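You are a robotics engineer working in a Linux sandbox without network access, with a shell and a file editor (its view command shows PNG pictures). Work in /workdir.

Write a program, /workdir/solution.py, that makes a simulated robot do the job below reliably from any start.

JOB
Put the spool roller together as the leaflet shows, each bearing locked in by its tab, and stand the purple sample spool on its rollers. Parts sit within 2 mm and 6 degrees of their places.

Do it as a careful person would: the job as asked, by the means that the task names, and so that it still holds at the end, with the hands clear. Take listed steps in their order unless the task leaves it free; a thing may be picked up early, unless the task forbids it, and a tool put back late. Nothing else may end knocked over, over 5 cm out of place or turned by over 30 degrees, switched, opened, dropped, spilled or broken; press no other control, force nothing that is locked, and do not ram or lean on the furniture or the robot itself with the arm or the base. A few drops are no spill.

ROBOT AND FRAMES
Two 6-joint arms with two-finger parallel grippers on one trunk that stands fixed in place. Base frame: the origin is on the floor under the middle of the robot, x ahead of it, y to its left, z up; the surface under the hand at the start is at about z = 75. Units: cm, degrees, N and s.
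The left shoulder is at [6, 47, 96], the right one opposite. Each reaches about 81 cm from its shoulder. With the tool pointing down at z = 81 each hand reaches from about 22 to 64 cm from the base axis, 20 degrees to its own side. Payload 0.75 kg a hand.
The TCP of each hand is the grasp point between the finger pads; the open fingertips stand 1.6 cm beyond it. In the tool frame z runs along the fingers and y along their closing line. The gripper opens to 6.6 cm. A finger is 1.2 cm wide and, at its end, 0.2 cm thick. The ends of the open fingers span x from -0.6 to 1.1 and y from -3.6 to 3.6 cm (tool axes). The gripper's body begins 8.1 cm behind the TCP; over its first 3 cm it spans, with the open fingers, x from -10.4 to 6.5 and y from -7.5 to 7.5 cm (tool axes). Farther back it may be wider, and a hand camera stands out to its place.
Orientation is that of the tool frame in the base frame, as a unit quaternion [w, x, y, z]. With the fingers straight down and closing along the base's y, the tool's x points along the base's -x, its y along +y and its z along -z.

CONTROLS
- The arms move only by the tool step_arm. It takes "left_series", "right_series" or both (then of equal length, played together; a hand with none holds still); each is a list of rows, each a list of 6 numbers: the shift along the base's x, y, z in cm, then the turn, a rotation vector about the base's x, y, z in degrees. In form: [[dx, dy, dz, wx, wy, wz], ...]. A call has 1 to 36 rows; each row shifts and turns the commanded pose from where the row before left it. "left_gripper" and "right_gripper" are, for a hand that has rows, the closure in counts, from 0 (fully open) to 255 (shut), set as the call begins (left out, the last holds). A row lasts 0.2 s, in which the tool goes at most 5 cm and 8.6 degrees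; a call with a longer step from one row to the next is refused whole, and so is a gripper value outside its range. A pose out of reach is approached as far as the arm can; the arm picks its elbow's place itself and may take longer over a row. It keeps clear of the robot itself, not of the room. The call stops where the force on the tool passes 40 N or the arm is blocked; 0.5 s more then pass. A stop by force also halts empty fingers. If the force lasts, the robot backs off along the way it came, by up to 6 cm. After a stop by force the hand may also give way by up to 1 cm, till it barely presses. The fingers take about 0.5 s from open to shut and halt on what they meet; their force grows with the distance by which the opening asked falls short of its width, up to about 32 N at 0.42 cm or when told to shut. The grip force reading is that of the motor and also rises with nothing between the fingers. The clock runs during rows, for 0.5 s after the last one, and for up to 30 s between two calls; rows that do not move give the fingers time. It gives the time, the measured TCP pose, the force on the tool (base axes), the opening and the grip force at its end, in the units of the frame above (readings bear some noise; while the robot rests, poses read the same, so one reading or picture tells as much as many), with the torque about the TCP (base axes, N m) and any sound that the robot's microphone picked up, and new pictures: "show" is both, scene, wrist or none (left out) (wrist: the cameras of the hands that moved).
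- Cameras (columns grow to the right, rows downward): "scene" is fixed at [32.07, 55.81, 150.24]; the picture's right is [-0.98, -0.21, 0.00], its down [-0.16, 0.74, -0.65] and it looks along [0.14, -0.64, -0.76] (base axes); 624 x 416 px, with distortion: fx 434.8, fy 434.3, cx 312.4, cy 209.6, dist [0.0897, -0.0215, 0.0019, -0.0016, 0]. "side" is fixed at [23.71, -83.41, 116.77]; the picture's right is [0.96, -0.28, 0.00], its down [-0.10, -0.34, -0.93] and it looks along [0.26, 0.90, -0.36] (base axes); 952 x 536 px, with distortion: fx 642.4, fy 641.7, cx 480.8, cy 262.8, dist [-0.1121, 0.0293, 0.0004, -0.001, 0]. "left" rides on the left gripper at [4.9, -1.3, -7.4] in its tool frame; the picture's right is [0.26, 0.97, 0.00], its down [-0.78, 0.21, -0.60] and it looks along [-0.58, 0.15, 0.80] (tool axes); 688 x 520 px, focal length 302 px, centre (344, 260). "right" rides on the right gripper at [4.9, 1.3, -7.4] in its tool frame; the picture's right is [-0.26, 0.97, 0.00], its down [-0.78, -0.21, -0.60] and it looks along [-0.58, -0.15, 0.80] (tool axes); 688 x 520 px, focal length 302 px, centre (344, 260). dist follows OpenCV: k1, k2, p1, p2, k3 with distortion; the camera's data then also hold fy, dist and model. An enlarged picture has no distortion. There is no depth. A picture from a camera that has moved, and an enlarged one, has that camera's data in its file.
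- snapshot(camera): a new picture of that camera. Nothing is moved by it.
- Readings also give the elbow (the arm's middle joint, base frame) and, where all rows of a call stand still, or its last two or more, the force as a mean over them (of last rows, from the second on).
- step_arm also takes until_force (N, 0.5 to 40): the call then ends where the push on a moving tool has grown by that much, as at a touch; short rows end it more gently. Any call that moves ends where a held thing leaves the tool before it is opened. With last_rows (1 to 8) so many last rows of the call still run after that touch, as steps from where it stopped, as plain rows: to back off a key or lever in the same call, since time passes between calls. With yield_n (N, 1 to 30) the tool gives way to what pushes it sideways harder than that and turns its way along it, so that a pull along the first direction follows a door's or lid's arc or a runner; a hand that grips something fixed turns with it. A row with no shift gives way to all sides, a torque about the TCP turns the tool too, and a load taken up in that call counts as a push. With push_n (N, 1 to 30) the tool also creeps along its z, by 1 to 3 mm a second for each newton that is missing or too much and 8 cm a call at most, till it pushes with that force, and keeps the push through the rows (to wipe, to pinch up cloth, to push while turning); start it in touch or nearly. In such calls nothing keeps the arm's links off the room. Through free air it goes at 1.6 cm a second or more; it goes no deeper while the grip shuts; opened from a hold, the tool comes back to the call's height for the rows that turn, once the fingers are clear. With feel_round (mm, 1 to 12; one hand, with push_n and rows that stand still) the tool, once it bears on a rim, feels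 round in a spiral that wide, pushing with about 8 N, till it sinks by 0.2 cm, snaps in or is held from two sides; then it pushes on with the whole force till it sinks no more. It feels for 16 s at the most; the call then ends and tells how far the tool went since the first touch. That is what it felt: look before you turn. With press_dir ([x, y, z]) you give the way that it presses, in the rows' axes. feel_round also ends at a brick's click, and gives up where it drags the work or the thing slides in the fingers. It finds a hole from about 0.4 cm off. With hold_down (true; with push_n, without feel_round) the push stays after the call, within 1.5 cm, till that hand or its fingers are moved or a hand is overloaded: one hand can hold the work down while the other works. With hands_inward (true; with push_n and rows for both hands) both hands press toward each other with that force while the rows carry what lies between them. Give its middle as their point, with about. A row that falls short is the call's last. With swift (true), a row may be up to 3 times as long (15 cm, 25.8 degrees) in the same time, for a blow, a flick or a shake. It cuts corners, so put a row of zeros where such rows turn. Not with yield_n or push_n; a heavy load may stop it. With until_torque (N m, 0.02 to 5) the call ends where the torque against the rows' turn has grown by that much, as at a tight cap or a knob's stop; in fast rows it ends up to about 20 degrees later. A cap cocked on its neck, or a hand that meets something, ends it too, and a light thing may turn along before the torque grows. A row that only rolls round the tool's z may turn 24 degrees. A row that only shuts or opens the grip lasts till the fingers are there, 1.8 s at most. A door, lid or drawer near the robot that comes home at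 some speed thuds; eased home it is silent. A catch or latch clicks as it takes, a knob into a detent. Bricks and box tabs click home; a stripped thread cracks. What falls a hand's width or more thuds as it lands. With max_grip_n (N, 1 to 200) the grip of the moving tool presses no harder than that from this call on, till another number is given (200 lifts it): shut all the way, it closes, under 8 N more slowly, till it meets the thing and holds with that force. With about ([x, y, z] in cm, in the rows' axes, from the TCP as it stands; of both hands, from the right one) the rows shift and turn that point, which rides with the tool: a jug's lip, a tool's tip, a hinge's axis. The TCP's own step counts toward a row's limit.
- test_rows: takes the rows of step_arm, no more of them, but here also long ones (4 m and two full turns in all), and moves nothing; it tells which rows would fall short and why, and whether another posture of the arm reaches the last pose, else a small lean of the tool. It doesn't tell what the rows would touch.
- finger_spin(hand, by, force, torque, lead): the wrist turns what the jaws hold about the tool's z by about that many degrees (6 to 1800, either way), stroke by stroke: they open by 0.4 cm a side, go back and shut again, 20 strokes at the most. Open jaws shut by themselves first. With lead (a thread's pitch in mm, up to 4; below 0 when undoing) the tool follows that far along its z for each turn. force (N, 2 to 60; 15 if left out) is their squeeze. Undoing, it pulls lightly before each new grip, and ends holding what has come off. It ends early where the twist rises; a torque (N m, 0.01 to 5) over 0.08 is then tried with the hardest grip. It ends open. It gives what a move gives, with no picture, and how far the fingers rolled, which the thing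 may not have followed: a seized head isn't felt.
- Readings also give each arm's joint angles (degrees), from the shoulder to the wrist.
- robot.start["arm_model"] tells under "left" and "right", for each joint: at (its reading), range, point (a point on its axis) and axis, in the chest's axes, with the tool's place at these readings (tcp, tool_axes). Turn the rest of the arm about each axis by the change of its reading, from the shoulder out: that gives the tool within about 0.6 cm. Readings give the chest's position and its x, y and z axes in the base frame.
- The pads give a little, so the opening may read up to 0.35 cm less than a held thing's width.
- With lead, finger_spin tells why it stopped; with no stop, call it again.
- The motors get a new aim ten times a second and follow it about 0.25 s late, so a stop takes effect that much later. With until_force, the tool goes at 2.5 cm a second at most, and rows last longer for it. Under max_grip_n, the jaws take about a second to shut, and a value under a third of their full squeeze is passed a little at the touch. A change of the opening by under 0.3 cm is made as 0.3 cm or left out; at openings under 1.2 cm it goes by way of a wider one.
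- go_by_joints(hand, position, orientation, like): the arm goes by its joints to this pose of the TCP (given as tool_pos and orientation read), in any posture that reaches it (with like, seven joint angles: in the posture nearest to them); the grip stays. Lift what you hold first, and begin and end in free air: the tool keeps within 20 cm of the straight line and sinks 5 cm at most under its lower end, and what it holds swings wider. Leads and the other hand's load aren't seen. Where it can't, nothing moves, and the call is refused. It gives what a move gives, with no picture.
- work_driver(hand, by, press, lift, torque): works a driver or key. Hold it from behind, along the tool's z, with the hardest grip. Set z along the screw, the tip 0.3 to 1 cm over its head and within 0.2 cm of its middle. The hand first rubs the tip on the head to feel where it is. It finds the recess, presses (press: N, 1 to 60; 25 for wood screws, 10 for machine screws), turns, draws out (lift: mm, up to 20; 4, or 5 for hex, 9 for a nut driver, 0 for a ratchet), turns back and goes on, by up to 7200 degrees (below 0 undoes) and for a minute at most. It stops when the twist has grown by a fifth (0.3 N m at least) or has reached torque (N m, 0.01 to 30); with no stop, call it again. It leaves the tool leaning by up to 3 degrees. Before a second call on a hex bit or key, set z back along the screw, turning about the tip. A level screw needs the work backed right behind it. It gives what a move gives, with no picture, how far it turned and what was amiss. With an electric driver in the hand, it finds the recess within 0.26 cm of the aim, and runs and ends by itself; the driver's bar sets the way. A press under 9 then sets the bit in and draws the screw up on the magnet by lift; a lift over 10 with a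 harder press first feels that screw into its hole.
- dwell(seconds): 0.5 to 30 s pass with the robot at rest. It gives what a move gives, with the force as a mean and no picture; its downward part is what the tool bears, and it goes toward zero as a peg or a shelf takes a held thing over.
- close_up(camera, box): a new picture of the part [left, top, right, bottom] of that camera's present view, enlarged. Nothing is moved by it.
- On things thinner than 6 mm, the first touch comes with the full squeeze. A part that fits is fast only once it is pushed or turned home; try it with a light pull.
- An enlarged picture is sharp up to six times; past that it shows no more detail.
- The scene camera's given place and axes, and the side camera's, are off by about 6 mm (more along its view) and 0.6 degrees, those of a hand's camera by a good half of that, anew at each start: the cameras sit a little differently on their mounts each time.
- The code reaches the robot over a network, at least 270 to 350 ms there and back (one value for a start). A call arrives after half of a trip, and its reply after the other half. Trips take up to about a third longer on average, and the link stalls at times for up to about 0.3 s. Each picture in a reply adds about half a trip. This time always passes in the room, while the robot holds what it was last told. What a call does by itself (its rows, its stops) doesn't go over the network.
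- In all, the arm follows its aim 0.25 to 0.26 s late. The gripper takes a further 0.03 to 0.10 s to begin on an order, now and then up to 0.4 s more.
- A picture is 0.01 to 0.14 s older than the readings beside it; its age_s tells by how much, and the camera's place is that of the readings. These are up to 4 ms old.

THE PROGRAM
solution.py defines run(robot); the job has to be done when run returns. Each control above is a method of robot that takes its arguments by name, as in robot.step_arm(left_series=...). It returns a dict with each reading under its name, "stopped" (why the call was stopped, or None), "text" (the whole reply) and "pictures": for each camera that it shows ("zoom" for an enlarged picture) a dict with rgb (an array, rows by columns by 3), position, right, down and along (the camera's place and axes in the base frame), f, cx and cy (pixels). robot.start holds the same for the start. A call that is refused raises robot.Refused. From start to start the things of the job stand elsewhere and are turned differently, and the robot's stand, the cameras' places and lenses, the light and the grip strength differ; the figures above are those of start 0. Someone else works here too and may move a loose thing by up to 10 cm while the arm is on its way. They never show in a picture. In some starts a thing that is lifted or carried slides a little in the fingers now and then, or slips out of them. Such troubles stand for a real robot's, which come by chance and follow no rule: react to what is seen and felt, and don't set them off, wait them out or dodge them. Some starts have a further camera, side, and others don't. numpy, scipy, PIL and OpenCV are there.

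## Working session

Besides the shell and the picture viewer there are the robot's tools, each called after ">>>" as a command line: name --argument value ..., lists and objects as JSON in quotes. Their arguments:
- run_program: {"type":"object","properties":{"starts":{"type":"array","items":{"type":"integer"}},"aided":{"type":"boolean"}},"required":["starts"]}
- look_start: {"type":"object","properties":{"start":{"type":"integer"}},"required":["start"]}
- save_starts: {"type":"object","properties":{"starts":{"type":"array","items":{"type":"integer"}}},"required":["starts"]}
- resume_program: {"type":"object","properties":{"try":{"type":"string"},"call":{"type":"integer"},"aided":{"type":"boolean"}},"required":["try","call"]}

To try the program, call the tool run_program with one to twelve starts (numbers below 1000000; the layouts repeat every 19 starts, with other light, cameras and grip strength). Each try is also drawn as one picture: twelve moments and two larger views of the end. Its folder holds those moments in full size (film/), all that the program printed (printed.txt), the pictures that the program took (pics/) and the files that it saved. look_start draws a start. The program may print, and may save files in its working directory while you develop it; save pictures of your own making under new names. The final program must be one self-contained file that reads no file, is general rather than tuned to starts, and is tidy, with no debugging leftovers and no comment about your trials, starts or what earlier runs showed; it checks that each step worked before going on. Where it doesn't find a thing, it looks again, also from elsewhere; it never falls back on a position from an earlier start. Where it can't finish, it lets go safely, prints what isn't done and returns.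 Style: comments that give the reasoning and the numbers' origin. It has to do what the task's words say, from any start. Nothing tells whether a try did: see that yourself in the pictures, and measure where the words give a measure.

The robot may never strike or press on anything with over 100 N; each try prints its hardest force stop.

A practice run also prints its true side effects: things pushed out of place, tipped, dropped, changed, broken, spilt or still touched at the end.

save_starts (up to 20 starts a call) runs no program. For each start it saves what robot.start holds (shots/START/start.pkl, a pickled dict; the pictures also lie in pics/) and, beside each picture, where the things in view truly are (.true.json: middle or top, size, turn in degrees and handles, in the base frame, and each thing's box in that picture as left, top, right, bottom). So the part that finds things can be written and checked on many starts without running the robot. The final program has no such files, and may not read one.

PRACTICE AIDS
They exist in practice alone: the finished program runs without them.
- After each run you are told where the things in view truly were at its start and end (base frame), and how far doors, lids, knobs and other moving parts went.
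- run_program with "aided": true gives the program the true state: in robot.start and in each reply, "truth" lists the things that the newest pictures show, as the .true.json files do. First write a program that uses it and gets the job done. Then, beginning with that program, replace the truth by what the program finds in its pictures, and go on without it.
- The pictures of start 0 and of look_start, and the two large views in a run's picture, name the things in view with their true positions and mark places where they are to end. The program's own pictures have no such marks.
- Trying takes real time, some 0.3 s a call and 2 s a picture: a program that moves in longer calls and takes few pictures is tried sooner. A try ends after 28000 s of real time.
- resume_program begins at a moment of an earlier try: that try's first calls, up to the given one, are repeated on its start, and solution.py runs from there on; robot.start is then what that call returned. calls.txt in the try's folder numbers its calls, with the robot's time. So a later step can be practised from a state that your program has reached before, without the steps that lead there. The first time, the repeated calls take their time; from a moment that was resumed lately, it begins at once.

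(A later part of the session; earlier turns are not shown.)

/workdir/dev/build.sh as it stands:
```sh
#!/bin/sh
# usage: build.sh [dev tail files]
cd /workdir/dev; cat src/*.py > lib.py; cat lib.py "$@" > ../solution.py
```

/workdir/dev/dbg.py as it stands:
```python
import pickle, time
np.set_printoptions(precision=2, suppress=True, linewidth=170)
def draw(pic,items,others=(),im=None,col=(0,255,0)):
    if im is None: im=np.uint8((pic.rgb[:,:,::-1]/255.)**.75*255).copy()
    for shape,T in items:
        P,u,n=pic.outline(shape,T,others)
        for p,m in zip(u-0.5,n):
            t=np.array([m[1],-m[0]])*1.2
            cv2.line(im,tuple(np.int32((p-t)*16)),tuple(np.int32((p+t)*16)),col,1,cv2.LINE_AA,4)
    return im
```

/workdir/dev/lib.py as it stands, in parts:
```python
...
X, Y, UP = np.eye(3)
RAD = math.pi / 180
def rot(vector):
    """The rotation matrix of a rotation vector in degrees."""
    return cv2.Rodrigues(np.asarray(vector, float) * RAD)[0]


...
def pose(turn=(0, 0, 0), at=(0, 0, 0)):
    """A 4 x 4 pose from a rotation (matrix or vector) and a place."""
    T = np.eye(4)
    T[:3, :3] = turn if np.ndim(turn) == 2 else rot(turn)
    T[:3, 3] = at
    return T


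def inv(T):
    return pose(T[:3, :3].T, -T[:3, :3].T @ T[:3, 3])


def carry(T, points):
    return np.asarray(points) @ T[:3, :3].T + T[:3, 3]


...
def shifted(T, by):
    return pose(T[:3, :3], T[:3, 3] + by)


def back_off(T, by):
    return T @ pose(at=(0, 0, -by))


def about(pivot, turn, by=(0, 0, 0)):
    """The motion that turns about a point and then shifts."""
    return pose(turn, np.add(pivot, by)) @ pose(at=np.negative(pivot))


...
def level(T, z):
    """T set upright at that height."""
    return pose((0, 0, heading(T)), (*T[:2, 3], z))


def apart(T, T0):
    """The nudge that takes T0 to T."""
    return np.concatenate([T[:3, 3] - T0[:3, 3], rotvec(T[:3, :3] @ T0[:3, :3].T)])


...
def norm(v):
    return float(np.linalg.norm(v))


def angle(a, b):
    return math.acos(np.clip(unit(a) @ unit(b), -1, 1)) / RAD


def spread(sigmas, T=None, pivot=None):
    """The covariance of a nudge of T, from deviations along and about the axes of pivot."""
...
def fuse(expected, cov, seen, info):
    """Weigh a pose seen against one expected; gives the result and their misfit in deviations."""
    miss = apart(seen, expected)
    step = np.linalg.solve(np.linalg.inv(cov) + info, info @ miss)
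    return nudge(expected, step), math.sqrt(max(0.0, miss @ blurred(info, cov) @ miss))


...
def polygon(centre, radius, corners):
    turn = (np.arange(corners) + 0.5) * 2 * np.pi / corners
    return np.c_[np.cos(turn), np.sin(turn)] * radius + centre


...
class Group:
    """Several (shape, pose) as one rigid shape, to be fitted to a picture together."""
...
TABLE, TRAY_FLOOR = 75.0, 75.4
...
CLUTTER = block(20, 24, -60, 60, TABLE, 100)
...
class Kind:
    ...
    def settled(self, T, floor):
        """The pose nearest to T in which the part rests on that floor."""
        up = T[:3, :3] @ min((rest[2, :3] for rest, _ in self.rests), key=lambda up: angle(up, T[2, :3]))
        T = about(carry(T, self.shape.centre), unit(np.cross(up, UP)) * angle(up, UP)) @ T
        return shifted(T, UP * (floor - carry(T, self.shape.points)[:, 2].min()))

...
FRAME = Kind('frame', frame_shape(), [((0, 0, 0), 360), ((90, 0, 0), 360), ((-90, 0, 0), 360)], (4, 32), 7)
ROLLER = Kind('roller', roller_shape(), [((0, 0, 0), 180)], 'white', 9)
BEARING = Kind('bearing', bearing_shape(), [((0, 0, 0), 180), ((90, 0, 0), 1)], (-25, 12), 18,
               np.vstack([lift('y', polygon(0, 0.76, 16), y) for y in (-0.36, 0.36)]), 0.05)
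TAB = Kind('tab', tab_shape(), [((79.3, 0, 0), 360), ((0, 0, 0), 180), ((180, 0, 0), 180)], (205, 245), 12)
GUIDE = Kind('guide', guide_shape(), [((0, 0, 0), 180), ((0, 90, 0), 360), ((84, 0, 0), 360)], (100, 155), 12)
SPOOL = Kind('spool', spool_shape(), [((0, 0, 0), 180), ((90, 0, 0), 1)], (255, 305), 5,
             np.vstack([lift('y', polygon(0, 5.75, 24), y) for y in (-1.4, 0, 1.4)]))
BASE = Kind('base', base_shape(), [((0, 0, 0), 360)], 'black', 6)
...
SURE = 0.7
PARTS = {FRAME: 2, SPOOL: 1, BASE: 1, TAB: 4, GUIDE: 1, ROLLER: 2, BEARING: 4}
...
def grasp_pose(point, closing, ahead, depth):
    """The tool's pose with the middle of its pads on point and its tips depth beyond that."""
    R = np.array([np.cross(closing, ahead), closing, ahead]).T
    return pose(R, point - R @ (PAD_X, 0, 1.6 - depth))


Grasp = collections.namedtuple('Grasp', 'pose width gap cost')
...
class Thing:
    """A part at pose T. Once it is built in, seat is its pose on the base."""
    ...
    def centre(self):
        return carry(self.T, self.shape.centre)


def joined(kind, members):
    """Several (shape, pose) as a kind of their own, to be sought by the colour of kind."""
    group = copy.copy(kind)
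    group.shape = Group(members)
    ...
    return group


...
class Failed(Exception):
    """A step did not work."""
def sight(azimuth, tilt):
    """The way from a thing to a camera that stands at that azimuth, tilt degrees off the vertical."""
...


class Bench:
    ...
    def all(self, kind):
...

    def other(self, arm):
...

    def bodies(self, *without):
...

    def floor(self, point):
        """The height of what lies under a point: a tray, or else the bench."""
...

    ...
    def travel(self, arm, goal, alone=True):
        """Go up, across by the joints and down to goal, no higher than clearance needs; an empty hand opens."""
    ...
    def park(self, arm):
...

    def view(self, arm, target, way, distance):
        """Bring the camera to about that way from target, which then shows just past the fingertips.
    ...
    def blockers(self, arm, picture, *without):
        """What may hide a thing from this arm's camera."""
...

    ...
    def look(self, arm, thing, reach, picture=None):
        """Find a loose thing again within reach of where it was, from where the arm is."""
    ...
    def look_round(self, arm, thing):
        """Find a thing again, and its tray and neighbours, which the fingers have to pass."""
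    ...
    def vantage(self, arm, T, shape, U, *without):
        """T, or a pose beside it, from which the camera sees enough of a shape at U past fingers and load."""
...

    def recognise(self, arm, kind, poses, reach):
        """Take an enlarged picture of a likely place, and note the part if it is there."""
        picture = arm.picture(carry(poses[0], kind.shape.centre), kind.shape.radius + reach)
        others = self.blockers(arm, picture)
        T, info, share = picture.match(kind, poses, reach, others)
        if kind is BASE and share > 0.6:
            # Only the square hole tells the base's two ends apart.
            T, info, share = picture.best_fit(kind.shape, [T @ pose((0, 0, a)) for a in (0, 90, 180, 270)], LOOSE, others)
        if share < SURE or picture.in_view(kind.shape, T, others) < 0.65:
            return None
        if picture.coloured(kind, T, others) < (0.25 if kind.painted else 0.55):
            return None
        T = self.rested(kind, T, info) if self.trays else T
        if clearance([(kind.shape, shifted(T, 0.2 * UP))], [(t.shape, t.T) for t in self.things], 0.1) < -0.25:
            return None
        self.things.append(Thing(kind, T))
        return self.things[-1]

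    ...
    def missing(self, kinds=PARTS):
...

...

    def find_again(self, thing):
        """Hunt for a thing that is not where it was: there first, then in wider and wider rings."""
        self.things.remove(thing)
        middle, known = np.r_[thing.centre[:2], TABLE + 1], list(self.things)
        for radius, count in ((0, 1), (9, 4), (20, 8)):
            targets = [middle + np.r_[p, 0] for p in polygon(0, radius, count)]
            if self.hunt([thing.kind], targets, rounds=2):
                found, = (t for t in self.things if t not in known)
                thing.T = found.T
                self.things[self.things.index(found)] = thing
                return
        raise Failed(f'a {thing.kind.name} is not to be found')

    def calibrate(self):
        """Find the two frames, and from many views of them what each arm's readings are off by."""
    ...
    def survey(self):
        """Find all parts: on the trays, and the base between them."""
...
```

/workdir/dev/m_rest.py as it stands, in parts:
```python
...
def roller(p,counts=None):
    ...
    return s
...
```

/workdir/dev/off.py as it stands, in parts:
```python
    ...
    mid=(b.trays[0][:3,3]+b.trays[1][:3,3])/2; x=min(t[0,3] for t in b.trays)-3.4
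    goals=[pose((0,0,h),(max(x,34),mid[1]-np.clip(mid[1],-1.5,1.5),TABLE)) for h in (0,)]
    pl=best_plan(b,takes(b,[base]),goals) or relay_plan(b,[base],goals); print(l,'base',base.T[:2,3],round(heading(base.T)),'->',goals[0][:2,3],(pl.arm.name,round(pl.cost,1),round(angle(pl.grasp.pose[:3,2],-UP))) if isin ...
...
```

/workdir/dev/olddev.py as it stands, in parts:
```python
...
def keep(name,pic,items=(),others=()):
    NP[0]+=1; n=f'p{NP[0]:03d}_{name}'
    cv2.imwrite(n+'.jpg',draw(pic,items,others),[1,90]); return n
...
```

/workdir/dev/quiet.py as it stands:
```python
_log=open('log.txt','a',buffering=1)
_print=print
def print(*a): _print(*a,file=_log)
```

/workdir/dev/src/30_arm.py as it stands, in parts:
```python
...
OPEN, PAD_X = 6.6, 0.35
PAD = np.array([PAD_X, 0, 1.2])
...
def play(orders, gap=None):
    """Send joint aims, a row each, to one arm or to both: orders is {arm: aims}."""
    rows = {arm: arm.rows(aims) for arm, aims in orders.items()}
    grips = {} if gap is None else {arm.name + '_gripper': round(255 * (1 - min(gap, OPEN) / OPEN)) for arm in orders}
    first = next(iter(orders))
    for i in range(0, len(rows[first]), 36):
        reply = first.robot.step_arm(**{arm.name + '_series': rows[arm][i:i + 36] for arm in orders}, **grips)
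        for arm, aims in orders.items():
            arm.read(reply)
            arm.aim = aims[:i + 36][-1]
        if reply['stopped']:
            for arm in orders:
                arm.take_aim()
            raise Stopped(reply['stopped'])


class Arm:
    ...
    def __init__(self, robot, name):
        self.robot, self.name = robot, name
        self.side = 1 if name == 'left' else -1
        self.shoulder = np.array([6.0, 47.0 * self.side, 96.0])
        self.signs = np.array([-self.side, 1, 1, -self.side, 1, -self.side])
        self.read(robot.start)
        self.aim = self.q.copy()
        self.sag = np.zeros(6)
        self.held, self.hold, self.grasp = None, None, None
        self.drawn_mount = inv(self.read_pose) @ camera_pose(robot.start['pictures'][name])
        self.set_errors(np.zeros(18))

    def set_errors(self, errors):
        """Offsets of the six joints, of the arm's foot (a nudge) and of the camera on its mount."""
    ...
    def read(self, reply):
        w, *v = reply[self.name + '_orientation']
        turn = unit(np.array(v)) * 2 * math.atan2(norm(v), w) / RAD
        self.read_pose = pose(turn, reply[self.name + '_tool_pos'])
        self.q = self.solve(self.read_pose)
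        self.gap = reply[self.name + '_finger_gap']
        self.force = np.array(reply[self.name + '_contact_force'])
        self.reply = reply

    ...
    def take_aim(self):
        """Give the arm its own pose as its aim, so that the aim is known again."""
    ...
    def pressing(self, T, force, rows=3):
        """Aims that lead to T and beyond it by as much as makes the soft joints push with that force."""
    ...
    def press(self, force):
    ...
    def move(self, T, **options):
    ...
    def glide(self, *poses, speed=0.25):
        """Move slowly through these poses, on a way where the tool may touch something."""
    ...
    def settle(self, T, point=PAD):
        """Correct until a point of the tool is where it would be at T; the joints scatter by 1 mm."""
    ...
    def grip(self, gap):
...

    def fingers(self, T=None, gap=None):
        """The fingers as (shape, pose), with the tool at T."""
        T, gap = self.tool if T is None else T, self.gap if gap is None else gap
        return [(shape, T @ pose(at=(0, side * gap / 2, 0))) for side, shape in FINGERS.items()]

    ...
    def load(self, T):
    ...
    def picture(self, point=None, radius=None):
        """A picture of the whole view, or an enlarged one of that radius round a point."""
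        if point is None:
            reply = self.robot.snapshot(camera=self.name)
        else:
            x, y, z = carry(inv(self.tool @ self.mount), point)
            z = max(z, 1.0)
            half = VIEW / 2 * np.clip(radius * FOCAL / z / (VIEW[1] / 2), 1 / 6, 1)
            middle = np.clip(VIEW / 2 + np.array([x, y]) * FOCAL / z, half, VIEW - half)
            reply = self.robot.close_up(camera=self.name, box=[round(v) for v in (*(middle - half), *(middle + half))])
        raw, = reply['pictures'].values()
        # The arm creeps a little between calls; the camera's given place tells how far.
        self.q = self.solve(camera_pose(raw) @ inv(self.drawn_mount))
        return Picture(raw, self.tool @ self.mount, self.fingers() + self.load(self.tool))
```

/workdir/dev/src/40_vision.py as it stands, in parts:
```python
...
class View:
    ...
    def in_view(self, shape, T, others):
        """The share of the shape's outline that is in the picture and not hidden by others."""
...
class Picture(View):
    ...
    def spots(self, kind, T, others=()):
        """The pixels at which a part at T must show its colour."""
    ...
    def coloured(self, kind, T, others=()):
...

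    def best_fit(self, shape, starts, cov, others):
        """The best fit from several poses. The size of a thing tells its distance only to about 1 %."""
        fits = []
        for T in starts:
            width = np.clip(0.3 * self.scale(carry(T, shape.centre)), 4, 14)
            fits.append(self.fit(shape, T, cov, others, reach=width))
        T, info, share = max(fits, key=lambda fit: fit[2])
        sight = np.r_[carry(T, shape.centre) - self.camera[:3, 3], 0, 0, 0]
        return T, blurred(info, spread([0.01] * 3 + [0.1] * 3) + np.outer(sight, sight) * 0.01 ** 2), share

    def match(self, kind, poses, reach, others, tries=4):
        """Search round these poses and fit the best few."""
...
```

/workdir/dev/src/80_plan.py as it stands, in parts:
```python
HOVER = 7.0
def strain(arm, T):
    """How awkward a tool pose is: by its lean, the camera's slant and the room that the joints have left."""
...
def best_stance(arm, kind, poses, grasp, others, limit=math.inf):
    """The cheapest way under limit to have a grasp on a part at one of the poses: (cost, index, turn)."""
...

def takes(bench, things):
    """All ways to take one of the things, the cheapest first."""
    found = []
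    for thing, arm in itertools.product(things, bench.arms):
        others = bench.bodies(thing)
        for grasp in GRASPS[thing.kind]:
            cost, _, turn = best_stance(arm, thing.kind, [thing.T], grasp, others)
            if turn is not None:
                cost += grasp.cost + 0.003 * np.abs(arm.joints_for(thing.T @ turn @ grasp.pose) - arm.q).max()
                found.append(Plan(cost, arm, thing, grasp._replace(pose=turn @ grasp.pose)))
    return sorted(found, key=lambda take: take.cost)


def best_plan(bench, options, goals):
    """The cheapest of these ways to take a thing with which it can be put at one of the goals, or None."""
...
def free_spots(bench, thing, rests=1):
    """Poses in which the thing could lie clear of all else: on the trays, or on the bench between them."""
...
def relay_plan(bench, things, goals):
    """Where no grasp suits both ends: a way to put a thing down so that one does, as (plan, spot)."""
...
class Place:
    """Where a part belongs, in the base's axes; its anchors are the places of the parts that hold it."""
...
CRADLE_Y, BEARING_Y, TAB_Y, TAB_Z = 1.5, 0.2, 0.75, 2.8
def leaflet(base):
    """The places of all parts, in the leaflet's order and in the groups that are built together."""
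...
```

View /workdir/start0/pics/000_scene.png

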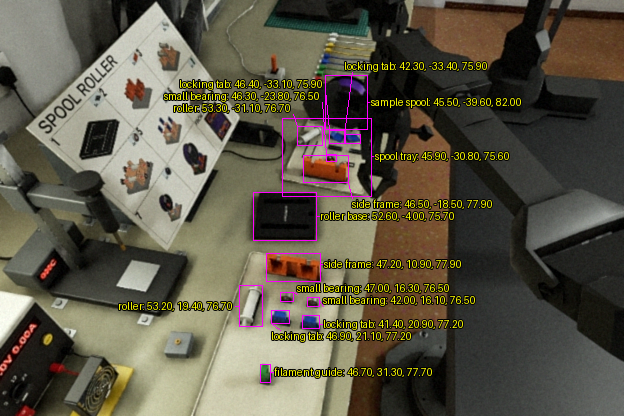

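```bash
cd /workdir/dev; cat > src/85_hands.py <<'EOF'
class Hands(Bench):
    """Taking a part, carrying it and letting it go."""

    def fetch(self, things, goals):
        """Take one of the things so that it can be put at one of the goals; gives the arm."""
        for _ in range(6):
            plan, spot = best_plan(self, takes(self, things), goals), None
            if plan is None:
                plan, spot = relay_plan(self, things, goals)
            if plan is None:
                raise Failed(f'no grasp suits the {things[0].kind.name}')
            plan = self.approach(plan, goals if spot is None else [spot])
            if plan:
                self.take(plan)
                if spot is None:
                    return plan.arm
                self.put_down(plan.arm, [spot])
        raise Failed(f'the {things[0].kind.name} does not come to lie handily')

    def approach(self, plan, goals):
        """Hover over the thing and look; gives the plan that suits what is seen there, or None."""
        arm, thing = plan.arm, plan.thing
        for _ in range(3):
            self.travel(arm, self.vantage(arm, back_off(thing.T @ plan.grasp.pose, HOVER), thing.shape, thing.T, thing))
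            if not self.look_round(arm, thing):
                self.find_again(thing)
                return None
            plan = best_plan(self, takes(self, [thing], [arm]), goals)
            if plan is None or norm(apart(thing.T @ plan.grasp.pose, arm.tool)[3:]) < 25:
                break
        return plan

    def take(self, plan):
        _, arm, thing, grasp = plan
        T = thing.T @ grasp.pose
        if norm(arm.tool[:3, 3] - back_off(T, HOVER)[:3, 3]) > 2:
            self.travel(arm, back_off(T, HOVER))
        arm.grip(grasp.gap)
        for back, speed in ((2.2, 2.0), (0, 0.6)):
            arm.move(back_off(T, back), speed=speed)
            arm.settle(back_off(T, back))
        if norm(carry(arm.tool, PAD) - carry(T, PAD)) > 0.35:
            raise Failed(f'the fingers do not get round the {thing.kind.name}')
        arm.grip(0)
        if abs(arm.gap + 0.08 - grasp.width) > 0.25:
            arm.grip(grasp.gap)
            raise Failed(f'the fingers shut to the wrong width for the {thing.kind.name}')
        # The pads centre and square the part; what is off along them stays.
        x, _, z, _, turn, _ = apart(inv(T) @ arm.tool, np.eye(4))
        arm.take_up(thing, grasp, inv(grasp.pose @ pose((0, turn, 0), (x, 0, z))))
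        arm.move(shifted(arm.tool, 2.5 * UP), speed=0.6, learn=0.6)

    def see_hold(self, arm):
        """Measure how the part sits in the fingers; gives False if it has slid."""
        shape = arm.held.shape
        picture = arm.picture(carry(arm.tool @ arm.hold, shape.centre), shape.radius + 0.8)
        T0, pads = arm.tool @ arm.hold, arm.tool @ pose(at=PAD)
        cov = spread([0.2, 0.04, 0.2, 2, 6, 2], T0, pads)
        T, info, share = picture.best_fit(shape, [T0], cov, arm.fingers())
        if share < 0.85:
            slid = [pads @ pose((0, turn, 0), (x, 0, z)) @ inv(pads) @ T0
                    for turn in (0, -12, 12, -28, 28) for x, z in ((0, 0), (-0.4, 0), (0.4, 0), (0, 0.5))]
            T, info, share = picture.best_fit(shape, slid, cov, arm.fingers())
        if share < 0.6:
            raise Failed(f'the {arm.held.kind.name} does not show between the fingers')
        fused, misfit = fuse(T0, spread([0.08, 0.04, 0.08, 2, 3, 2], T0, pads), T, info)
        arm.hold = inv(arm.tool) @ (fused if misfit < 4 else T)
        step = apart(arm.tool @ arm.hold, T0)
        return norm(step[:3]) < 0.5 and norm(step[3:]) < 8

    def bring(self, arm, goals, height):
        """Carry the held part to that height over the handiest of the goals; gives its index."""
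        for _ in range(3):
            _, i, turn = best_stance(arm, arm.held.kind, goals, arm.grasp._replace(pose=inv(arm.hold)), self.bodies())
            if i is None:
                raise Failed(f'the {arm.held.kind.name} sits badly in the fingers')
            arm.hold = arm.hold @ inv(turn)
            self.travel(arm, shifted(goals[i], height * UP) @ inv(arm.hold))
            if self.see_hold(arm):
                return i
        raise Failed(f'the {arm.held.kind.name} keeps sliding')

    def let_go(self, arm):
        """Ease off, open and draw back along the fingers."""
        arm.put_off()
        arm.press(np.zeros(3))
        arm.grip(arm.grasp.gap)
        arm.move(back_off(arm.tool, HOVER), speed=1.2)
        arm.grip(OPEN)

    def put_down(self, arm, spots):
        thing = arm.held
        T = spots[self.bring(arm, spots, 2.5)] @ inv(arm.hold)
        arm.move(shifted(T, 0.7 * UP), speed=1)
        arm.settle(shifted(T, 0.7 * UP))
        arm.glide(shifted(T, -0.25 * UP))
        self.let_go(arm)
        if not self.look(arm, thing, 1.2):
            self.find_again(thing)


EOF
cat > src/90_job.py <<'EOF'
RIMS = {FRAME: 0.9, ROLLER: 2.9, BEARING: 0.5, TAB: 2.2, GUIDE: 0.9, SPOOL: 0.44}
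DITHER = [(0, 0)] * 3 + [*polygon(0, 0.07, 4), (0, 0), *polygon(0, 0.12, 6), (0, 0), *polygon(0, 0.18, 6)]
PUSH_WAY = rot((-48, 0, 0)) @ -UP
PUSHES = [grasp_pose(np.array([0, 0.45, -0.11]), m * np.cross(X, PUSH_WAY), PUSH_WAY, 0) for m in (1, -1)]


class Job(Hands):
    """Building the spool roller."""

    def __init__(self, robot):
        super().__init__(robot)
        self.foot = Place(BASE, np.eye(4), [])
        self.groups = leaflet(self.foot)

    @property
    def base(self):
        return self.foot.thing

    def built(self):
        return [thing for thing in self.things if thing.seat is not None]

    def set_base(self, T):
        for thing in self.built():
            thing.T = T @ thing.seat

    def place_base(self):
        base, = self.all(BASE)
        (x, y), (u, v) = (tray[:2, 3] for tray in self.trays)
        middle = (max(min(x, u) - 3.4, 34), (y + v) / 2 - np.clip((y + v) / 2, -1.5, 1.5), TABLE)
        goals = [pose((0, 0, turn), middle) for turn in (0, 180)]
        if norm(base.T[:3, 3] - middle) > 3 or abs(base.T[1, 0]) > math.sin(15 * RAD):
            arm = self.holder() or self.fetch([base], goals)
            self.put_down(arm, goals)
        else:
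            self.foot.thing, base.seat = base, np.eye(4)

    def holder(self):
        return next((arm for arm in self.arms if arm.held), None)

    def see_assembly(self, arm, anchors, reach=1.2, turns=(0, -4, 4)):
        """Find what is built so far, and then the anchors alone; gives the picture, or None."""
        built = self.built()
        whole = joined(FRAME if len(built) > 1 else BASE, [(t.shape, t.seat) for t in built])
        part = Group([(place.thing.shape, place.thing.seat) for place in anchors])
        picture = arm.picture(carry(self.base.T, part.centre), part.radius + reach)
        guesses = [about(self.base.centre, (0, 0, turn)) @ level(self.base.T, TABLE) for turn in turns]
        T, _, share = picture.match(whole, guesses, reach, self.blockers(arm, picture, *built), 2)
        if share < 0.6:
            return None
        self.set_base(T)
        T, info, share = picture.best_fit(part, [T], spread([0.2, 0.2, 0.2, 2, 2, 2]),
                                          self.blockers(arm, picture, *(place.thing for place in anchors)))
        if share < 0.6:
            return None
        self.set_base(fuse(level(T, TABLE), spread([1, 1, 0.08, 1, 1, 5]), T, info)[0])
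        return picture

    def locate(self, arm, anchors):
        """See the assembly from where the arm is, or from beside that if the load is in the way."""
        here, things = arm.tool, [place.thing for place in anchors]
        T = self.vantage(arm, here, Group([(t.shape, t.seat) for t in things]), self.base.T, *things)
        if norm(T[:3, 3] - here[:3, 3]) > 1:
            arm.move(T, rest=3)
        picture = self.see_assembly(arm, anchors)
        if picture:
            return picture
        for turn, arm in itertools.product((10, 170, 80, -70), sorted(self.arms, key=lambda arm: bool(arm.held))):
            home = math.atan2(*(arm.shoulder - self.base.centre)[1::-1]) / RAD
            if self.view(arm, self.base.centre, sight(home + arm.side * turn, 20), 36):
                if self.see_assembly(arm, [self.foot], 12, range(0, 360, 8)):
                    raise Failed('the base has been moved')
        raise Failed('the base is not to be found')

    def tool_for(self, arm, place, *by, motion=np.eye(4)):
        """The tool's pose that has the held part so far from its place, in the place's axes."""
        return self.base.T @ place.T @ pose(at=by) @ motion @ inv(arm.hold)

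    def offset(self, arm, place):
        return (inv(self.base.T @ place.T) @ arm.tool @ arm.hold)[:3, 3]

    def aim_anew(self, arm, place):
        arm.move(self.tool_for(arm, place, 0, 0, RIMS[place.kind] + 1.5), speed=1)
        if not self.see_hold(arm):
            raise Failed(f'the {place.kind.name} has slid')
        self.locate(arm, place.anchors)

    def peck(self, arm, place):
        """Lower the part on its place till it sinks past the rim."""
        rim, trim = RIMS[place.kind], np.zeros(2)
        for i, dither in enumerate(DITHER):
            if i % 5 == 4:
                self.aim_anew(arm, place)
            wanted = np.add(dither, (0, 0.12 if place.kind is TAB else 0))
            x, y = wanted - trim
            arm.move(self.tool_for(arm, place, x, y, rim + 0.8), speed=1, rest=1)
            arm.glide(self.tool_for(arm, place, x, y, rim + 0.1))
            miss = self.offset(arm, place)[:2] - wanted
            trim += 0.6 * miss
            if norm(miss) > 0.15:
                continue
            arm.glide(self.tool_for(arm, place, x, y, rim - 0.55))
            if self.offset(arm, place)[2] > rim - 0.28:
                arm.press(-5 * UP)
            if self.offset(arm, place)[2] < rim - 0.28:
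                return
        raise Failed(f'the {place.kind.name} does not go in')

    def tilt_in(self, arm, place):
        """One flange goes in first and is laid against its frame; that leaves room for the other."""
        side = arm.side * np.sign(self.base.T[1, 1])

        def tool(up, tilt, y):
            return self.tool_for(arm, place, 0, y * side, up, motion=about((0, -3 * side, 0), (tilt * side, 0, 0)))

        arm.move(tool(3.3, 9, 0.15))
        arm.settle(tool(3.3, 9, 0.15), carry(arm.hold, (0, -3 * side, -1.3)))
        for step in ((2.3, 9, 0.15), (2.3, 9, -0.15), (2.1, 0, -0.15), (1.0, 0, -0.05)):
            arm.glide(tool(*step))
        if self.offset(arm, place)[2] > 1.4:
            raise Failed('the roller does not go in')

    def cradle(self, arm, place):
        """The bearing comes down a little outside its place, clear of the rails."""
        arm.move(self.tool_for(arm, place, 0, 0.35, 0.6))
        arm.settle(self.tool_for(arm, place, 0, 0.35, 0.6))
        arm.glide(self.tool_for(arm, place, 0, 0, 0.25))

    def seat(self, arm, place):
        """Go down to the seat, and rock the part if it binds on the way."""
        x, y, _ = self.offset(arm, place) * (place.kind is not BEARING)
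        arm.glide(self.tool_for(arm, place, x, y, -0.2), speed=0.35)
        for x, y in ((0, 0), (1, 0), (-1, 0), (0, 1), (0, -1), (0, 0)):
            if self.offset(arm, place)[2] < 0.15:
                return
            arm.press(self.base.T[:3, :3] @ (1.5 * x, 1.5 * y, -7))
        if self.offset(arm, place)[2] > 0.25:
            raise Failed(f'the {place.kind.name} does not go down')

    def build_in(self, group):
        """Put one more part of this group at its place."""
        free, kind = [place for place in group if not place.thing], group[0].kind
        goals = [self.base.T @ place.T for place in free]
        arm = self.holder() or self.fetch([thing for thing in self.all(kind) if thing.seat is None], goals)
        place, thing = free[self.bring(arm, goals, RIMS[kind] + 2)], arm.held
        self.locate(arm, place.anchors)
        {ROLLER: self.tilt_in, BEARING: self.cradle}.get(kind, self.peck)(arm, place)
        self.seat(arm, place)
        self.let_go(arm)
        self.inspect(arm, place, thing)

    def inspect(self, arm, place, thing):
        """Check by a picture that the part sits at its place."""
        place.thing, thing.seat = thing, place.T
        self.locate(arm, place.anchors)
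        picture = arm.picture(thing.centre, thing.shape.radius + 0.8)
        T, info, share = picture.match(thing.kind, [thing.T], 0.8, self.blockers(arm, picture, thing), 1)
        play = 0.2 if thing.kind is BEARING else 0.08
        if share > 0.6 and fuse(thing.T, spread([0.08, play, 0.08, 2, 2, 2], thing.T), T, info)[1] < 4:
            return
        place.thing, thing.seat = None, None
        if share > SURE:
            thing.T = T
        else:
            self.find_again(thing)
        raise Failed(f'the {thing.kind.name} does not sit right')

    def see_bearing(self, arm, place):
        """How far out the bearing is from the middle of its frame, or None if it isn't there."""
        self.locate(arm, place.anchors)
        frame, thing = place.anchors[0].thing, place.thing
        T0 = self.base.T @ place.T
        picture = arm.picture(carry(T0, (0, -0.6, 0)), 2.2)
        starts = [T0 @ pose(at=(0, y - CRADLE_Y, 0)) for y in np.arange(BEARING_Y, 1.9, 0.27)]
        T, _, share = picture.best_fit(thing.shape, starts, spread([0.04, 0.15, 0.04, 2, 2, 2], T0), self.blockers(arm, picture, thing))
        return carry(inv(frame.T), T[:3, 3])[1] if share > 0.6 else None

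    def push_home(self, pair):
        """Push two facing bearings in with both hands at once, so that the base stays where it is."""
        pair = sorted(pair, key=lambda place: -(self.base.T @ place.T)[1, 3])
        pushes, seats, depths = {}, {}, {}

        def tool(arm, *by):
            return seats[arm] @ pose(at=by) @ pushes[arm]

        def tip(arm):
            return (inv(seats[arm]) @ arm.tool @ inv(pushes[arm]))[:3, 3]

        for turn in range(4):
            for arm, place in zip(self.arms, pair):
                seats[arm] = self.base.T @ place.T @ pose(at=(0, -CRADLE_Y, 0))
                pushes[arm] = min(PUSHES, key=lambda P: strain(arm, seats[arm] @ P))
                self.travel(arm, tool(arm, 0, 4.5, 2.8), alone=False)
                depths[arm] = self.see_bearing(arm, place)
                seats[arm] = self.base.T @ place.T @ pose(at=(0, -CRADLE_Y, 0))
                if depths[arm] is None:
                    thing, place.thing, thing.seat = place.thing, None, None
                    self.find_again(thing)
                    raise Failed('a bearing has left its cradle')
            if max(depths.values()) < BEARING_Y + 0.12:
                for place in pair:
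                    place.thing.seat = place.T @ pose(at=(0, BEARING_Y - CRADLE_Y, 0))
                return self.set_base(self.base.T)
            if turn == 3:
                raise Failed('a bearing does not go home')
            start = max(depths.values()) + 0.5
            for arm in self.arms:
                arm.move(tool(arm, 0, start + 1, 0.8), gap=0, rest=3)
                arm.move(tool(arm, 0, start, 0), speed=1)
                arm.settle(tool(arm, 0, start, 0))
            trims = {arm: np.zeros(3) for arm in self.arms}
            steps = [(y, 0.3) for y in np.arange(start - 0.3, 0.05, -0.3)] + [(0, force) for force in (1, 2, 4 + 2 * turn)]
            for y, force in steps:
                play({arm: arm.pressing(tool(arm, *(trims[arm] + y * Y)), -force * seats[arm][:3, 1]) for arm in self.arms})
                for arm in self.arms:
                    trims[arm] -= tip(arm) * (0.8, 0, 0.5)
            play({arm: arm.pressing(arm.tool, np.zeros(3)) for arm in self.arms})
            for arm in self.arms:
                arm.glide(tool(arm, 0, 1.5, 0.3), speed=0.5)
                arm.move(tool(arm, 0, 4.5, 2.8))

    def next_step(self):
        """The first thing in the leaflet's order that is not done, as a function, or None."""
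        if not self.base:
            return self.place_base
        for group in self.groups:
            if not all(place.thing for place in group):
                return functools.partial(self.build_in, group)
            if group[0].kind is BEARING and any(place.thing.seat is place.T for place in group):
                return functools.partial(self.push_home, group)
        return None

    def recover(self):
        """Draw back from where a step failed, and see to a part that is lost or can't be placed."""
        for arm in self.arms:
            thing = arm.held
            if thing and arm.gap < arm.grasp.width / 2:
                arm.put_off()
                thing.T = thing.kind.settled(thing.T, self.floor(thing.centre))
                arm.move(back_off(arm.tool, 3), speed=1)
                self.find_again(thing)
            elif arm.tool[2, 3] < TABLE + 20:
                arm.move(shifted(arm.tool, 3 * UP) if thing else back_off(arm.tool, 4), speed=1)

    def work(self):
        troubles = (Failed, Stopped, self.robot.Refused)
        failures = 0
        while step := self.next_step():
            try:
                step()
                failures = 0
            except troubles as trouble:
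                print('Trying again:', trouble)
                failures += 1
                if failures > 5:
                    raise
                self.recover()
                if failures % 2 == 0 and self.holder():
                    arm = self.holder()
                    self.put_down(arm, free_spots(self, arm.held, None))


EOF
python3 - <<'EOF'
import re
p='/workdir/dev/src/30_arm.py'; s=open(p).read()
s=s.replace("""        self.sag = np.zeros(6)
        self.held""","""        self.sag, self.empty_sag = np.zeros(6), np.zeros(6)
        self.held""")
s=s.replace("""    def fingers(self, T=None, gap=None):""","""    def take_up(self, thing, grasp, hold):
        \"\"\"Note that the hand has a thing, at the pose hold in the tool's axes.\"\"\"
        self.held, self.grasp, self.hold, self.empty_sag = thing, grasp, hold, self.sag.copy()

    def put_off(self):
        \"\"\"Note that the hand bears its thing no more.\"\"\"
        self.held.T, self.held, self.sag = self.tool @ self.hold, None, self.empty_sag

    def fingers(self, T=None, gap=None):""")
open(p,'w').write(s)
p='/workdir/dev/src/80_plan.py'; s=open(p).read()
s=s.replace("def takes(bench, things):","def takes(bench, things, arms=None):").replace("itertools.product(things, bench.arms)","itertools.product(things, arms or bench.arms)")
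open(p,'w').write(s)
EOF
cat > dev.py <<'EOF'
# ---- dev helpers
import traceback,os
class Proxy:
    def __init__(s,robot): s.r=robot; s.start=robot.start; s.Refused=robot.Refused; s.n=0; s.t=0; s.pics=0
    def __getattr__(s,k):
        f=getattr(s.r,k)
        def g(**a):
            s.n+=1; r=f(**a); s.t=r.get('t',s.t); s.pics+=k in('snapshot','close_up')
            snd=[l for l in r.get('text','').split('\n') if any(w in l.lower() for w in ('click','sound','hear','thud','snap'))]
            if snd and k=='step_arm': print('   SOUND',s.n,snd)
            if r.get('stopped'): print('   STOPPED',s.n,r['stopped'])
            return r
        return g
KINDS={k.name:k for k in PARTS}
NP=[0]; LAST={}; JOB=[]
def keep(name,pic,items=(),others=(),raw=False):
    NP[0]+=1; n=f'p{NP[0]:03d}_{name}'
    cv2.imwrite(n+'.jpg',draw(pic,items,others),[1,85])
    if raw: cv2.imwrite(n+'.png',pic.rgb[:,:,::-1]); pickle.dump(dict(f=pic.f,cx=pic.centre[0],cy=pic.centre[1],camera=pic.camera,fingers=[T for _,T in pic.fingers],T=[T for _,T in items]),open(n+'.pkl','wb'))
    return n
def places(b): return [b.foot]+[p for g in b.groups for p in g]
def checkpoint(b,name=''):
    ix=lambda t: b.things.index(t) if t in b.things else None
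    pickle.dump(dict(n=b.robot.n,arms=[dict(errors=a.errors,aim=a.aim,sag=a.sag,esag=a.empty_sag,drawn=a.drawn_mount,held=ix(a.held),hold=a.hold,grasp=a.grasp and tuple(a.grasp),q=a.q,gap=a.gap) for a in b.arms],
        things=[(t.kind.name,t.T,t.seat) for t in b.things],trays=b.trays,places=[ix(p.thing) for p in places(b)]),open(f'cp_{b.robot.n}.pkl','wb'))
    print('== CP',b.robot.n,name,'t %.0f cpu %.0f pics %d'%(b.robot.t,time.process_time(),b.robot.pics))
def restore(cls,robot,path):
    d=pickle.load(open(path,'rb')); robot.n=d['n']
    pics={a:dict(right=(1,0,0),down=(0,1,0),along=(0,0,1),position=(0,0,0)) for a in('left','right')}
    st=dict(robot.start,pictures=pics)
    for a,s in zip(('left','right'),d['arms']):
        for k,v in (('_orientation',(0,0,1,0)),('_tool_pos',(35,0,100)),('_finger_gap',s.get('gap',OPEN)),('_contact_force',(0,0,0))): st.setdefault(a+k,v)
    robot.start=st; b=cls(robot)
    b.things=[Thing(KINDS[k],T) for k,T,c in d['things']]; b.trays=d['trays']
    b.walls.append((CLUTTER, pose(at=(max(tray[0, 3] for tray in b.trays), 0, 0))))
    for t,x in zip(b.things,d['things']): t.seat=x[2]
    for p,i in zip(places(b),d.get('places',[])):
        if i is not None:
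            p.thing=b.things[i]
            if np.allclose(p.thing.seat,p.T): p.thing.seat=p.T
    for a,s in zip(b.arms,d['arms']):
        a.drawn_mount=s['drawn']; a.set_errors(s['errors']); a.aim=s['aim']; a.sag=s['sag']; a.empty_sag=s.get('esag',s['sag']); a.hold=s['hold']; a.held=None if s['held'] is None else b.things[s['held']]; a.q=s['q']
        a.grasp=s.get('grasp') and Grasp(*s['grasp'])
    return b
def wrap(cls,name,after=None,before=None):
    f=getattr(cls,name)
    def g(self,*a,**k):
        if before: before(self,*a,**k)
        try: r=f(self,*a,**k)
        except Failed:
            if after and name in('see_hold','inspect'): after(self,'FAIL',*a,**k)
            raise
        if after: after(self,r,*a,**k)
        return r
    setattr(cls,name,g)
def _bf(pic,r,shape,starts,cov,others): LAST.update(prev=LAST.get('share',0),pic=pic,shape=shape,T=r[0],share=r[2],others=others,start=starts[-1])
wrap(Picture,'best_fit',_bf)
def last(name,raw=False):
    L=LAST; return 'share %.2f view %.2f '%(L['share'],L['pic'].in_view(L['shape'],L['T'],L['others']))+keep(name,L['pic'],[(L['shape'],L['T'])],L['others'],raw)
lean=lambda T: round(angle(T[:3,2],-UP))
wrap(Bench,'recognise',lambda b,r,arm,kind,*a: print('  recognise',arm.name,kind.name,'YES' if r else 'no',carry(LAST['T'],kind.shape.centre),'col %.2f'%LAST['pic'].coloured(kind,LAST['T'],LAST['others']),last('rec_'+kind.name+('_y' if r else '_n'))))
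wrap(Bench,'scan',lambda b,r,arm,target,*a: print('  scan',arm.name,target,'t %.0f cpu %.0f'%(b.robot.t,time.process_time()),[k.name for k in b.missing()]))
wrap(Calibration,'solve',lambda c,r: print('  cal',c.views[-1][0].name,c.views[-1][2],'mis %.1f max %.1f'%(r[-1],r.max())))
wrap(Bench,'view',lambda b,r,arm,target,way,d: r or print('  no view',arm.name,target,way,d))
wrap(Bench,'look',lambda b,r,arm,thing,reach,picture=None: (picture is None) and print('  look',thing.kind.name,r,thing.centre,apart(thing.T,LAST['was']),last('look_'+thing.kind.name)),lambda b,arm,thing,*a: LAST.update(was=thing.T))
wrap(Bench,'find_again',None,lambda b,t: print('  FIND AGAIN',t.kind.name,t.centre))
wrap(Hands,'take',lambda b,r,p: print('  took gap %.2f'%p.arm.gap,'miss',apart(inv(p.arm.hold),p.grasp.pose)),lambda b,p: print(' take',b.robot.n,p.arm.name,p.thing.kind.name,'cost %.1f w %.2f gap %.2f lean'%(p.cost,p.grasp.width,p.grasp.gap),lean(p.thing.T@p.grasp.pose),p.thing.centre))
wrap(Hands,'see_hold',lambda b,r,arm: print('  hold',b.robot.n,r,apart(arm.hold,LAST['hold']),'raw',apart(inv(arm.tool)@LAST['T'],LAST['hold']),'lean',lean(arm.tool),last('hold')),lambda b,arm: LAST.update(hold=arm.hold))
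wrap(Hands,'put_down',None,lambda b,arm,spots: print(' put_down',b.robot.n,arm.held.kind.name,spots[0][:3,3]))
wrap(Job,'see_assembly',lambda b,r,arm,*a: print('  assembly',b.robot.n,arm.name,bool(r),apart(b.base.T,LAST['base']),'z %.2f'%b.base.T[2,3],'whole %.2f'%LAST['prev'],last('asm')),lambda b,*a: LAST.update(base=b.base.T))
def _full(b,arm,place): return apart(inv(b.base.T@place.T)@arm.tool@arm.hold,np.eye(4))
CUR={}
for _n in ('peck','tilt_in','cradle','seat'): wrap(Job,_n,lambda b,*a: CUR.clear(),(lambda n: lambda b,arm,place: (CUR.update(b=b,place=place),print(' ',n,b.robot.n)))(_n))
def _after(tag): return lambda arm,*a,**k: CUR and arm.held and print('    ',tag,arm.robot.n,_full(CUR['b'],arm,CUR['place']),'F',np.round(arm.force,1))
wrap(Arm,'glide',_after('glide')); wrap(Arm,'press',_after('press'))
wrap(Job,'recover',None,lambda b: CUR.clear())
wrap(Job,'inspect',lambda b,r,arm,place,thing: print('  inspect',r or 'ok',apart(inv(b.base.T@place.T)@LAST['T'],np.eye(4)),last('insp')))
wrap(Job,'see_bearing',lambda b,r,arm,place: print('  bearing',arm.name,r and round(r,2),last('bear')))
wrap(Job,'next_step',lambda b,r: checkpoint(b,r and (r.__name__ if not hasattr(r,'func') else r.func.__name__+' '+r.args[0][0].kind.name)))
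def finish(b,f):
    try: f()
    except Exception: print(traceback.format_exc())
    try:
        for a in b.arms: b.park(a)
    except Exception: print(traceback.format_exc())
    print('END t %.0f cpu %.0f calls %d pics %d'%(b.robot.t,time.process_time(),b.robot.n,b.robot.pics),'built',len(b.built()))
EOF
cat > full.py <<'EOF'
def run(robot):
    b=Job(Proxy(robot))
    def f():
        for a in b.arms: a.take_aim()
        for a in b.arms: b.park(a)
        b.calibrate(); b.survey(); b.work()
    finish(b,f)
EOF
./build.sh dbg.py quiet.py dev.py full.py; python3 -c "
import sys; sys.path.insert(0,'/workdir'); import os; os.chdir('/tmp'); import solution; print(solution.PUSH_WAY)"; sed -i 's/for h in (0,)\]/for h in (180,)]/' off.py; python3 off.py 1 4 7
```

```text
[ 0.   -0.74 -0.67]
1 base [54.6  7. ] 169 -> [41.3  4.9] ('left', np.float64(3.8), 15)
    frL2(0/0) frR3(11/12) roL2(0/0) roR2(11/12) beL4(16/17) beR4(17/17) beL4(15/17) beR4(17/17) taL1(2/0) taL1(2/0) taR2(0/0) [relay r 12.1 w1.2 lean 23 to [ 41.2 -12. ] 1s] taR7(19/60) guL2(15/15) spR8(30/30) 8s
4 base [45.1 -7.1] 171 -> [42.5 -7.6] ('right', np.float64(1.9), 0)
    frR1(0/0) frL5(20/20) roR2(12/0) roL3(12/26) beR3(17/17) beL5(16/17) beR4(17/17) beL4(17/17) taL2(14/15) taL4(29/30) taR7(19/60) [relay r 10.9 w2.2 lean 26 to [ 49.7 -27.3] 1s] taR7(19/60) [relay l 10.8 w1.0 lean 1 to [45.7  9.1] 1s] guR9(30/30) spR1(0/0) 10s
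7 base [49.7 -4.7] 162 -> [47.9 -2.9] ('right', np.float64(4.4), 15)
    frR3(11/12) frL4(19/20) roR2(0/12) roL4(12/26) beR4(20/17) beL5(25/25) beL4(13/17) beR4(17/17) taR2(0/0) taL2(11/15) taL4(29/30) [relay r 15.9 w1.2 lean 21 to [ 50.1 -21.7] 1s] taR6(19/60) gu:NONE spR6(30/30) 16s
```

```bash
cd /workdir/dev; python3 - <<'EOF'
p='/workdir/dev/src/90_job.py'; s=open(p).read()
s=s.replace("""        goals = [pose((0, 0, turn), middle) for turn in (0, 180)]
        if norm(base.T[:3, 3] - middle) > 3 or abs(base.T[1, 0]) > math.sin(15 * RAD):
""","""        goals = [pose((0, 0, turn), middle) for turn in ((0, 180) if middle[0] < 42 else (0,))]
        if all(norm(step[:3]) > 3 or abs(step[5]) > 15 for step in (apart(goal, base.T) for goal in goals)):
""")
open(p,'w').write(s)
EOF
./build.sh dbg.py quiet.py dev.py full.py
```

```text
(no output)
```

>>> run_program --starts '[9,10,8]'

```text
start 9: the program ran to its end; ended at 405 s after 183 calls; force stops 0; side effects: none; picture: runs/019_start9/film.png
truly, at the start (base frame, cm): roller base middle [35.3, -0.3, 75.7], turned -85.0 degrees; side frame middle [32.7, 12.9, 77.9], turned 88.0 degrees; roller middle [39.1, 21.0, 76.7], turned -92.0 degrees; small bearing middle [27.8, 18.4, 76.5], turned -92.0 degrees; locking tab middle [27.5, 23.2, 77.2], turned -92.0 degrees; small bearing middle [32.8, 18.2, 76.5], turned -92.0 degrees; locking tab middle [33.0, 23.0, 77.2], turned -92.0 degrees; side frame middle [32.0, -15.2, 77.9], turned -91.0 degrees; roller middle [38.1, -23.7, 76.7], turned -91.0 degrees; small bearing middle [26.9, -20.4, 76.5], turned -91.0 degrees; locking tab middle [26.3, -25.2, 77.2], turned -91.0 degrees; small bearing middle [31.9, -20.5, 76.5], turned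 -91.0 degrees; locking tab middle [31.8, -25.3, 77.2], turned -91.0 degrees; filament guide middle [33.3, 33.2, 77.7], turned -92.0 degrees; sample spool middle [31.7, -36.3, 82.0], turned -91.0 degrees; spool tray middle [31.8, -27.5, 75.6], turned -91.0 degrees
truly, at the end (base frame, cm): roller base middle [35.3, -0.3, 75.7], turned -85.0 degrees; side frame middle [32.7, 12.9, 77.9], turned 88.0 degrees; roller middle [39.1, 21.0, 76.7], turned -92.0 degrees; small bearing middle [27.8, 18.4, 76.5], turned -92.0 degrees; locking tab middle [27.5, 23.2, 77.2], turned -92.0 degrees; small bearing middle [32.8, 18.2, 76.5], turned -92.0 degrees; locking tab middle [33.0, 23.0, 77.2], turned -92.0 degrees; side frame middle [32.0, -15.2, 77.9], turned -91.0 degrees; roller middle [38.1, -23.7, 76.7], turned -91.0 degrees; small bearing middle [26.9, -20.4, 76.5], turned -91.0 degrees; locking tab middle [26.3, -25.2, 77.2], turned -91.0 degrees; small bearing middle [31.9, -20.5, 76.5], turned -91.0 degrees; locking tab middle [31.8, -25.3, 77.2], turned -91.0 degrees; filament guide middle [33.3, 33.2, 77.7], turned -92.0 degrees; sample spool middle [31.7, -36.3, 82.0], turned -91.0 degrees; spool tray middle [31.8, -27.5, 75.6], turned -91.0 degrees
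truly, parts that move: brass insert slides from 0 (shut) to 3 (open) mm: 0 at the start, 0 to 0 on the way, 0 at the end

start 10: the program ran to its end; ended at 1194 s after 511 calls; force stops 0; side effects: sr bearing01 is still touched; picture: runs/019_start10/film.png
truly, at the start (base frame, cm): roller base middle [52.9, -7.8, 75.7], turned 165.0 degrees; side frame middle [48.6, 7.3, 77.9], turned 90.0 degrees; roller middle [54.7, 15.7, 76.7], turned -90.0 degrees; small bearing middle [43.5, 12.6, 76.5], turned -90.0 degrees; locking tab middle [43.0, 17.4, 77.2], turned -90.0 degrees; small bearing middle [48.5, 12.6, 76.5], turned -90.0 degrees; locking tab middle [48.5, 17.4, 77.2], turned -90.0 degrees; side frame middle [46.8, -24.2, 77.9], turned -90.0 degrees; roller middle [53.0, -32.5, 76.7], turned -90.0 degrees; small bearing middle [41.8, -29.5, 76.5], turned -90.0 degrees; locking tab middle [41.3, -34.3, 77.2], turned -90.0 degrees; small bearing middle [46.8, -29.5, 76.5], turned -90.0 degrees; locking tab middle [46.8, -34.3, 77.2], turned -90.0 degrees; filament guide middle [48.5, 27.6, 77.7], turned -90.0 degrees; sample spool middle [46.7, -46.3, 82.0], turned -86.0 degrees; roller tray middle [48.5, 19.6, 75.6], turned -90.0 degrees
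truly, at the end (base frame, cm): roller base middle [42.9, -6.5, 75.7], turned -90.0 degrees; side frame middle [42.9, -2.1, 77.9], turned 90.0 degrees; roller middle [39.9, -6.4, 78.8], turned -90.0 degrees; small bearing middle [39.9, -0.8, 78.7], turned -91.0 degrees; locking tab middle [42.6, 17.8, 77.2], turned -90.0 degrees; small bearing middle [25.6, 36.7, 101.4], turned -179.0 degrees; locking tab middle [48.1, 17.8, 77.2], turned -90.0 degrees; side frame middle [42.9, -10.8, 77.9], turned -90.0 degrees; roller middle [46.0, -6.4, 78.8], turned 90.0 degrees; small bearing middle [41.4, -29.7, 76.5], turned -89.0 degrees; locking tab middle [40.9, -34.5, 77.2], turned -90.0 degrees; small bearing middle [39.9, -11.7, 78.8], turned 90.0 degrees; locking tab middle [46.4, -34.4, 77.2], turned -89.0 degrees; filament guide middle [48.2, 28.0, 77.7], turned -91.0 degrees; sample spool middle [46.6, -46.3, 82.0], turned -86.0 degrees; spool tray middle [46.5, -36.6, 75.6], turned -89.0 degrees
truly, parts that move: brass insert slides from 0 (shut) to 3 (open) mm: 0 at the start, 0 to 0 on the way, 0 at the end

start 8: the program ran to its end; ended at 1208 s after 583 calls; force stops 0; side effects: none; picture: runs/019_start8/film.png
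truly, at the start (base frame, cm): roller base middle [43.4, -0.5, 75.7], turned -92.0 degrees; side frame middle [34.6, 12.4, 77.9], turned 91.0 degrees; roller middle [40.7, 20.9, 76.7], turned -89.0 degrees; small bearing middle [29.5, 17.7, 76.5], turned -89.0 degrees; locking tab middle [28.9, 22.5, 77.2], turned -89.0 degrees; small bearing middle [34.5, 17.8, 76.5], turned -89.0 degrees; locking tab middle [34.4, 22.6, 77.2], turned -89.0 degrees; side frame middle [36.8, -14.2, 77.9], turned -90.0 degrees; roller middle [43.0, -22.5, 76.7], turned -90.0 degrees; small bearing middle [31.8, -19.5, 76.5], turned -90.0 degrees; locking tab middle [31.3, -24.3, 77.2], turned -90.0 degrees; small bearing middle [39.3, -20.9, 76.5], turned 76.0 degrees; locking tab middle [33.9, -29.0, 75.9], turned 160.0 degrees; filament guide middle [34.2, 32.8, 77.7], turned -89.0 degrees; sample spool middle [36.9, -35.3, 82.0], turned -90.0 degrees; spool tray middle [36.8, -26.5, 75.6], turned -90.0 degrees
truly, at the end (base frame, cm): roller base middle [34.7, 0.3, 75.7], turned -89.0 degrees; side frame middle [34.6, 4.6, 77.9], turned 91.0 degrees; roller middle [31.7, 0.3, 78.8], turned -90.0 degrees; small bearing middle [31.6, 4.1, 78.8], turned 91.0 degrees; locking tab middle [28.6, 22.7, 77.2], turned -89.0 degrees; small bearing middle [40.5, 26.8, 76.5], turned -90.0 degrees; locking tab middle [34.1, 22.8, 77.2], turned -89.0 degrees; side frame middle [34.7, -4.0, 77.9], turned -89.0 degrees; roller middle [37.7, 0.4, 78.8], turned 91.0 degrees; small bearing middle [31.7, -19.6, 76.5], turned -90.0 degrees; locking tab middle [31.2, -24.5, 77.2], turned -90.0 degrees; locking tab middle [33.8, -29.1, 75.9], turned 160.0 degrees; filament guide middle [34.1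, 33.0, 77.7], turned -89.0 degrees; sample spool middle [36.8, -35.4, 82.0], turned -90.0 degrees; spool tray middle [36.7, -26.6, 75.6], turned -90.0 degrees; roller tray middle [34.1, 25.0, 75.6], turned -89.0 degrees
truly, parts that move: brass insert slides from 0 (shut) to 3 (open) mm: 0 at the start, 0 to 0 on the way, 0 at the end; insert press knob slides from 0 (shut) to 75 (open) mm: -0 at the start, -0 to -0 on the way, -0 at the end
```

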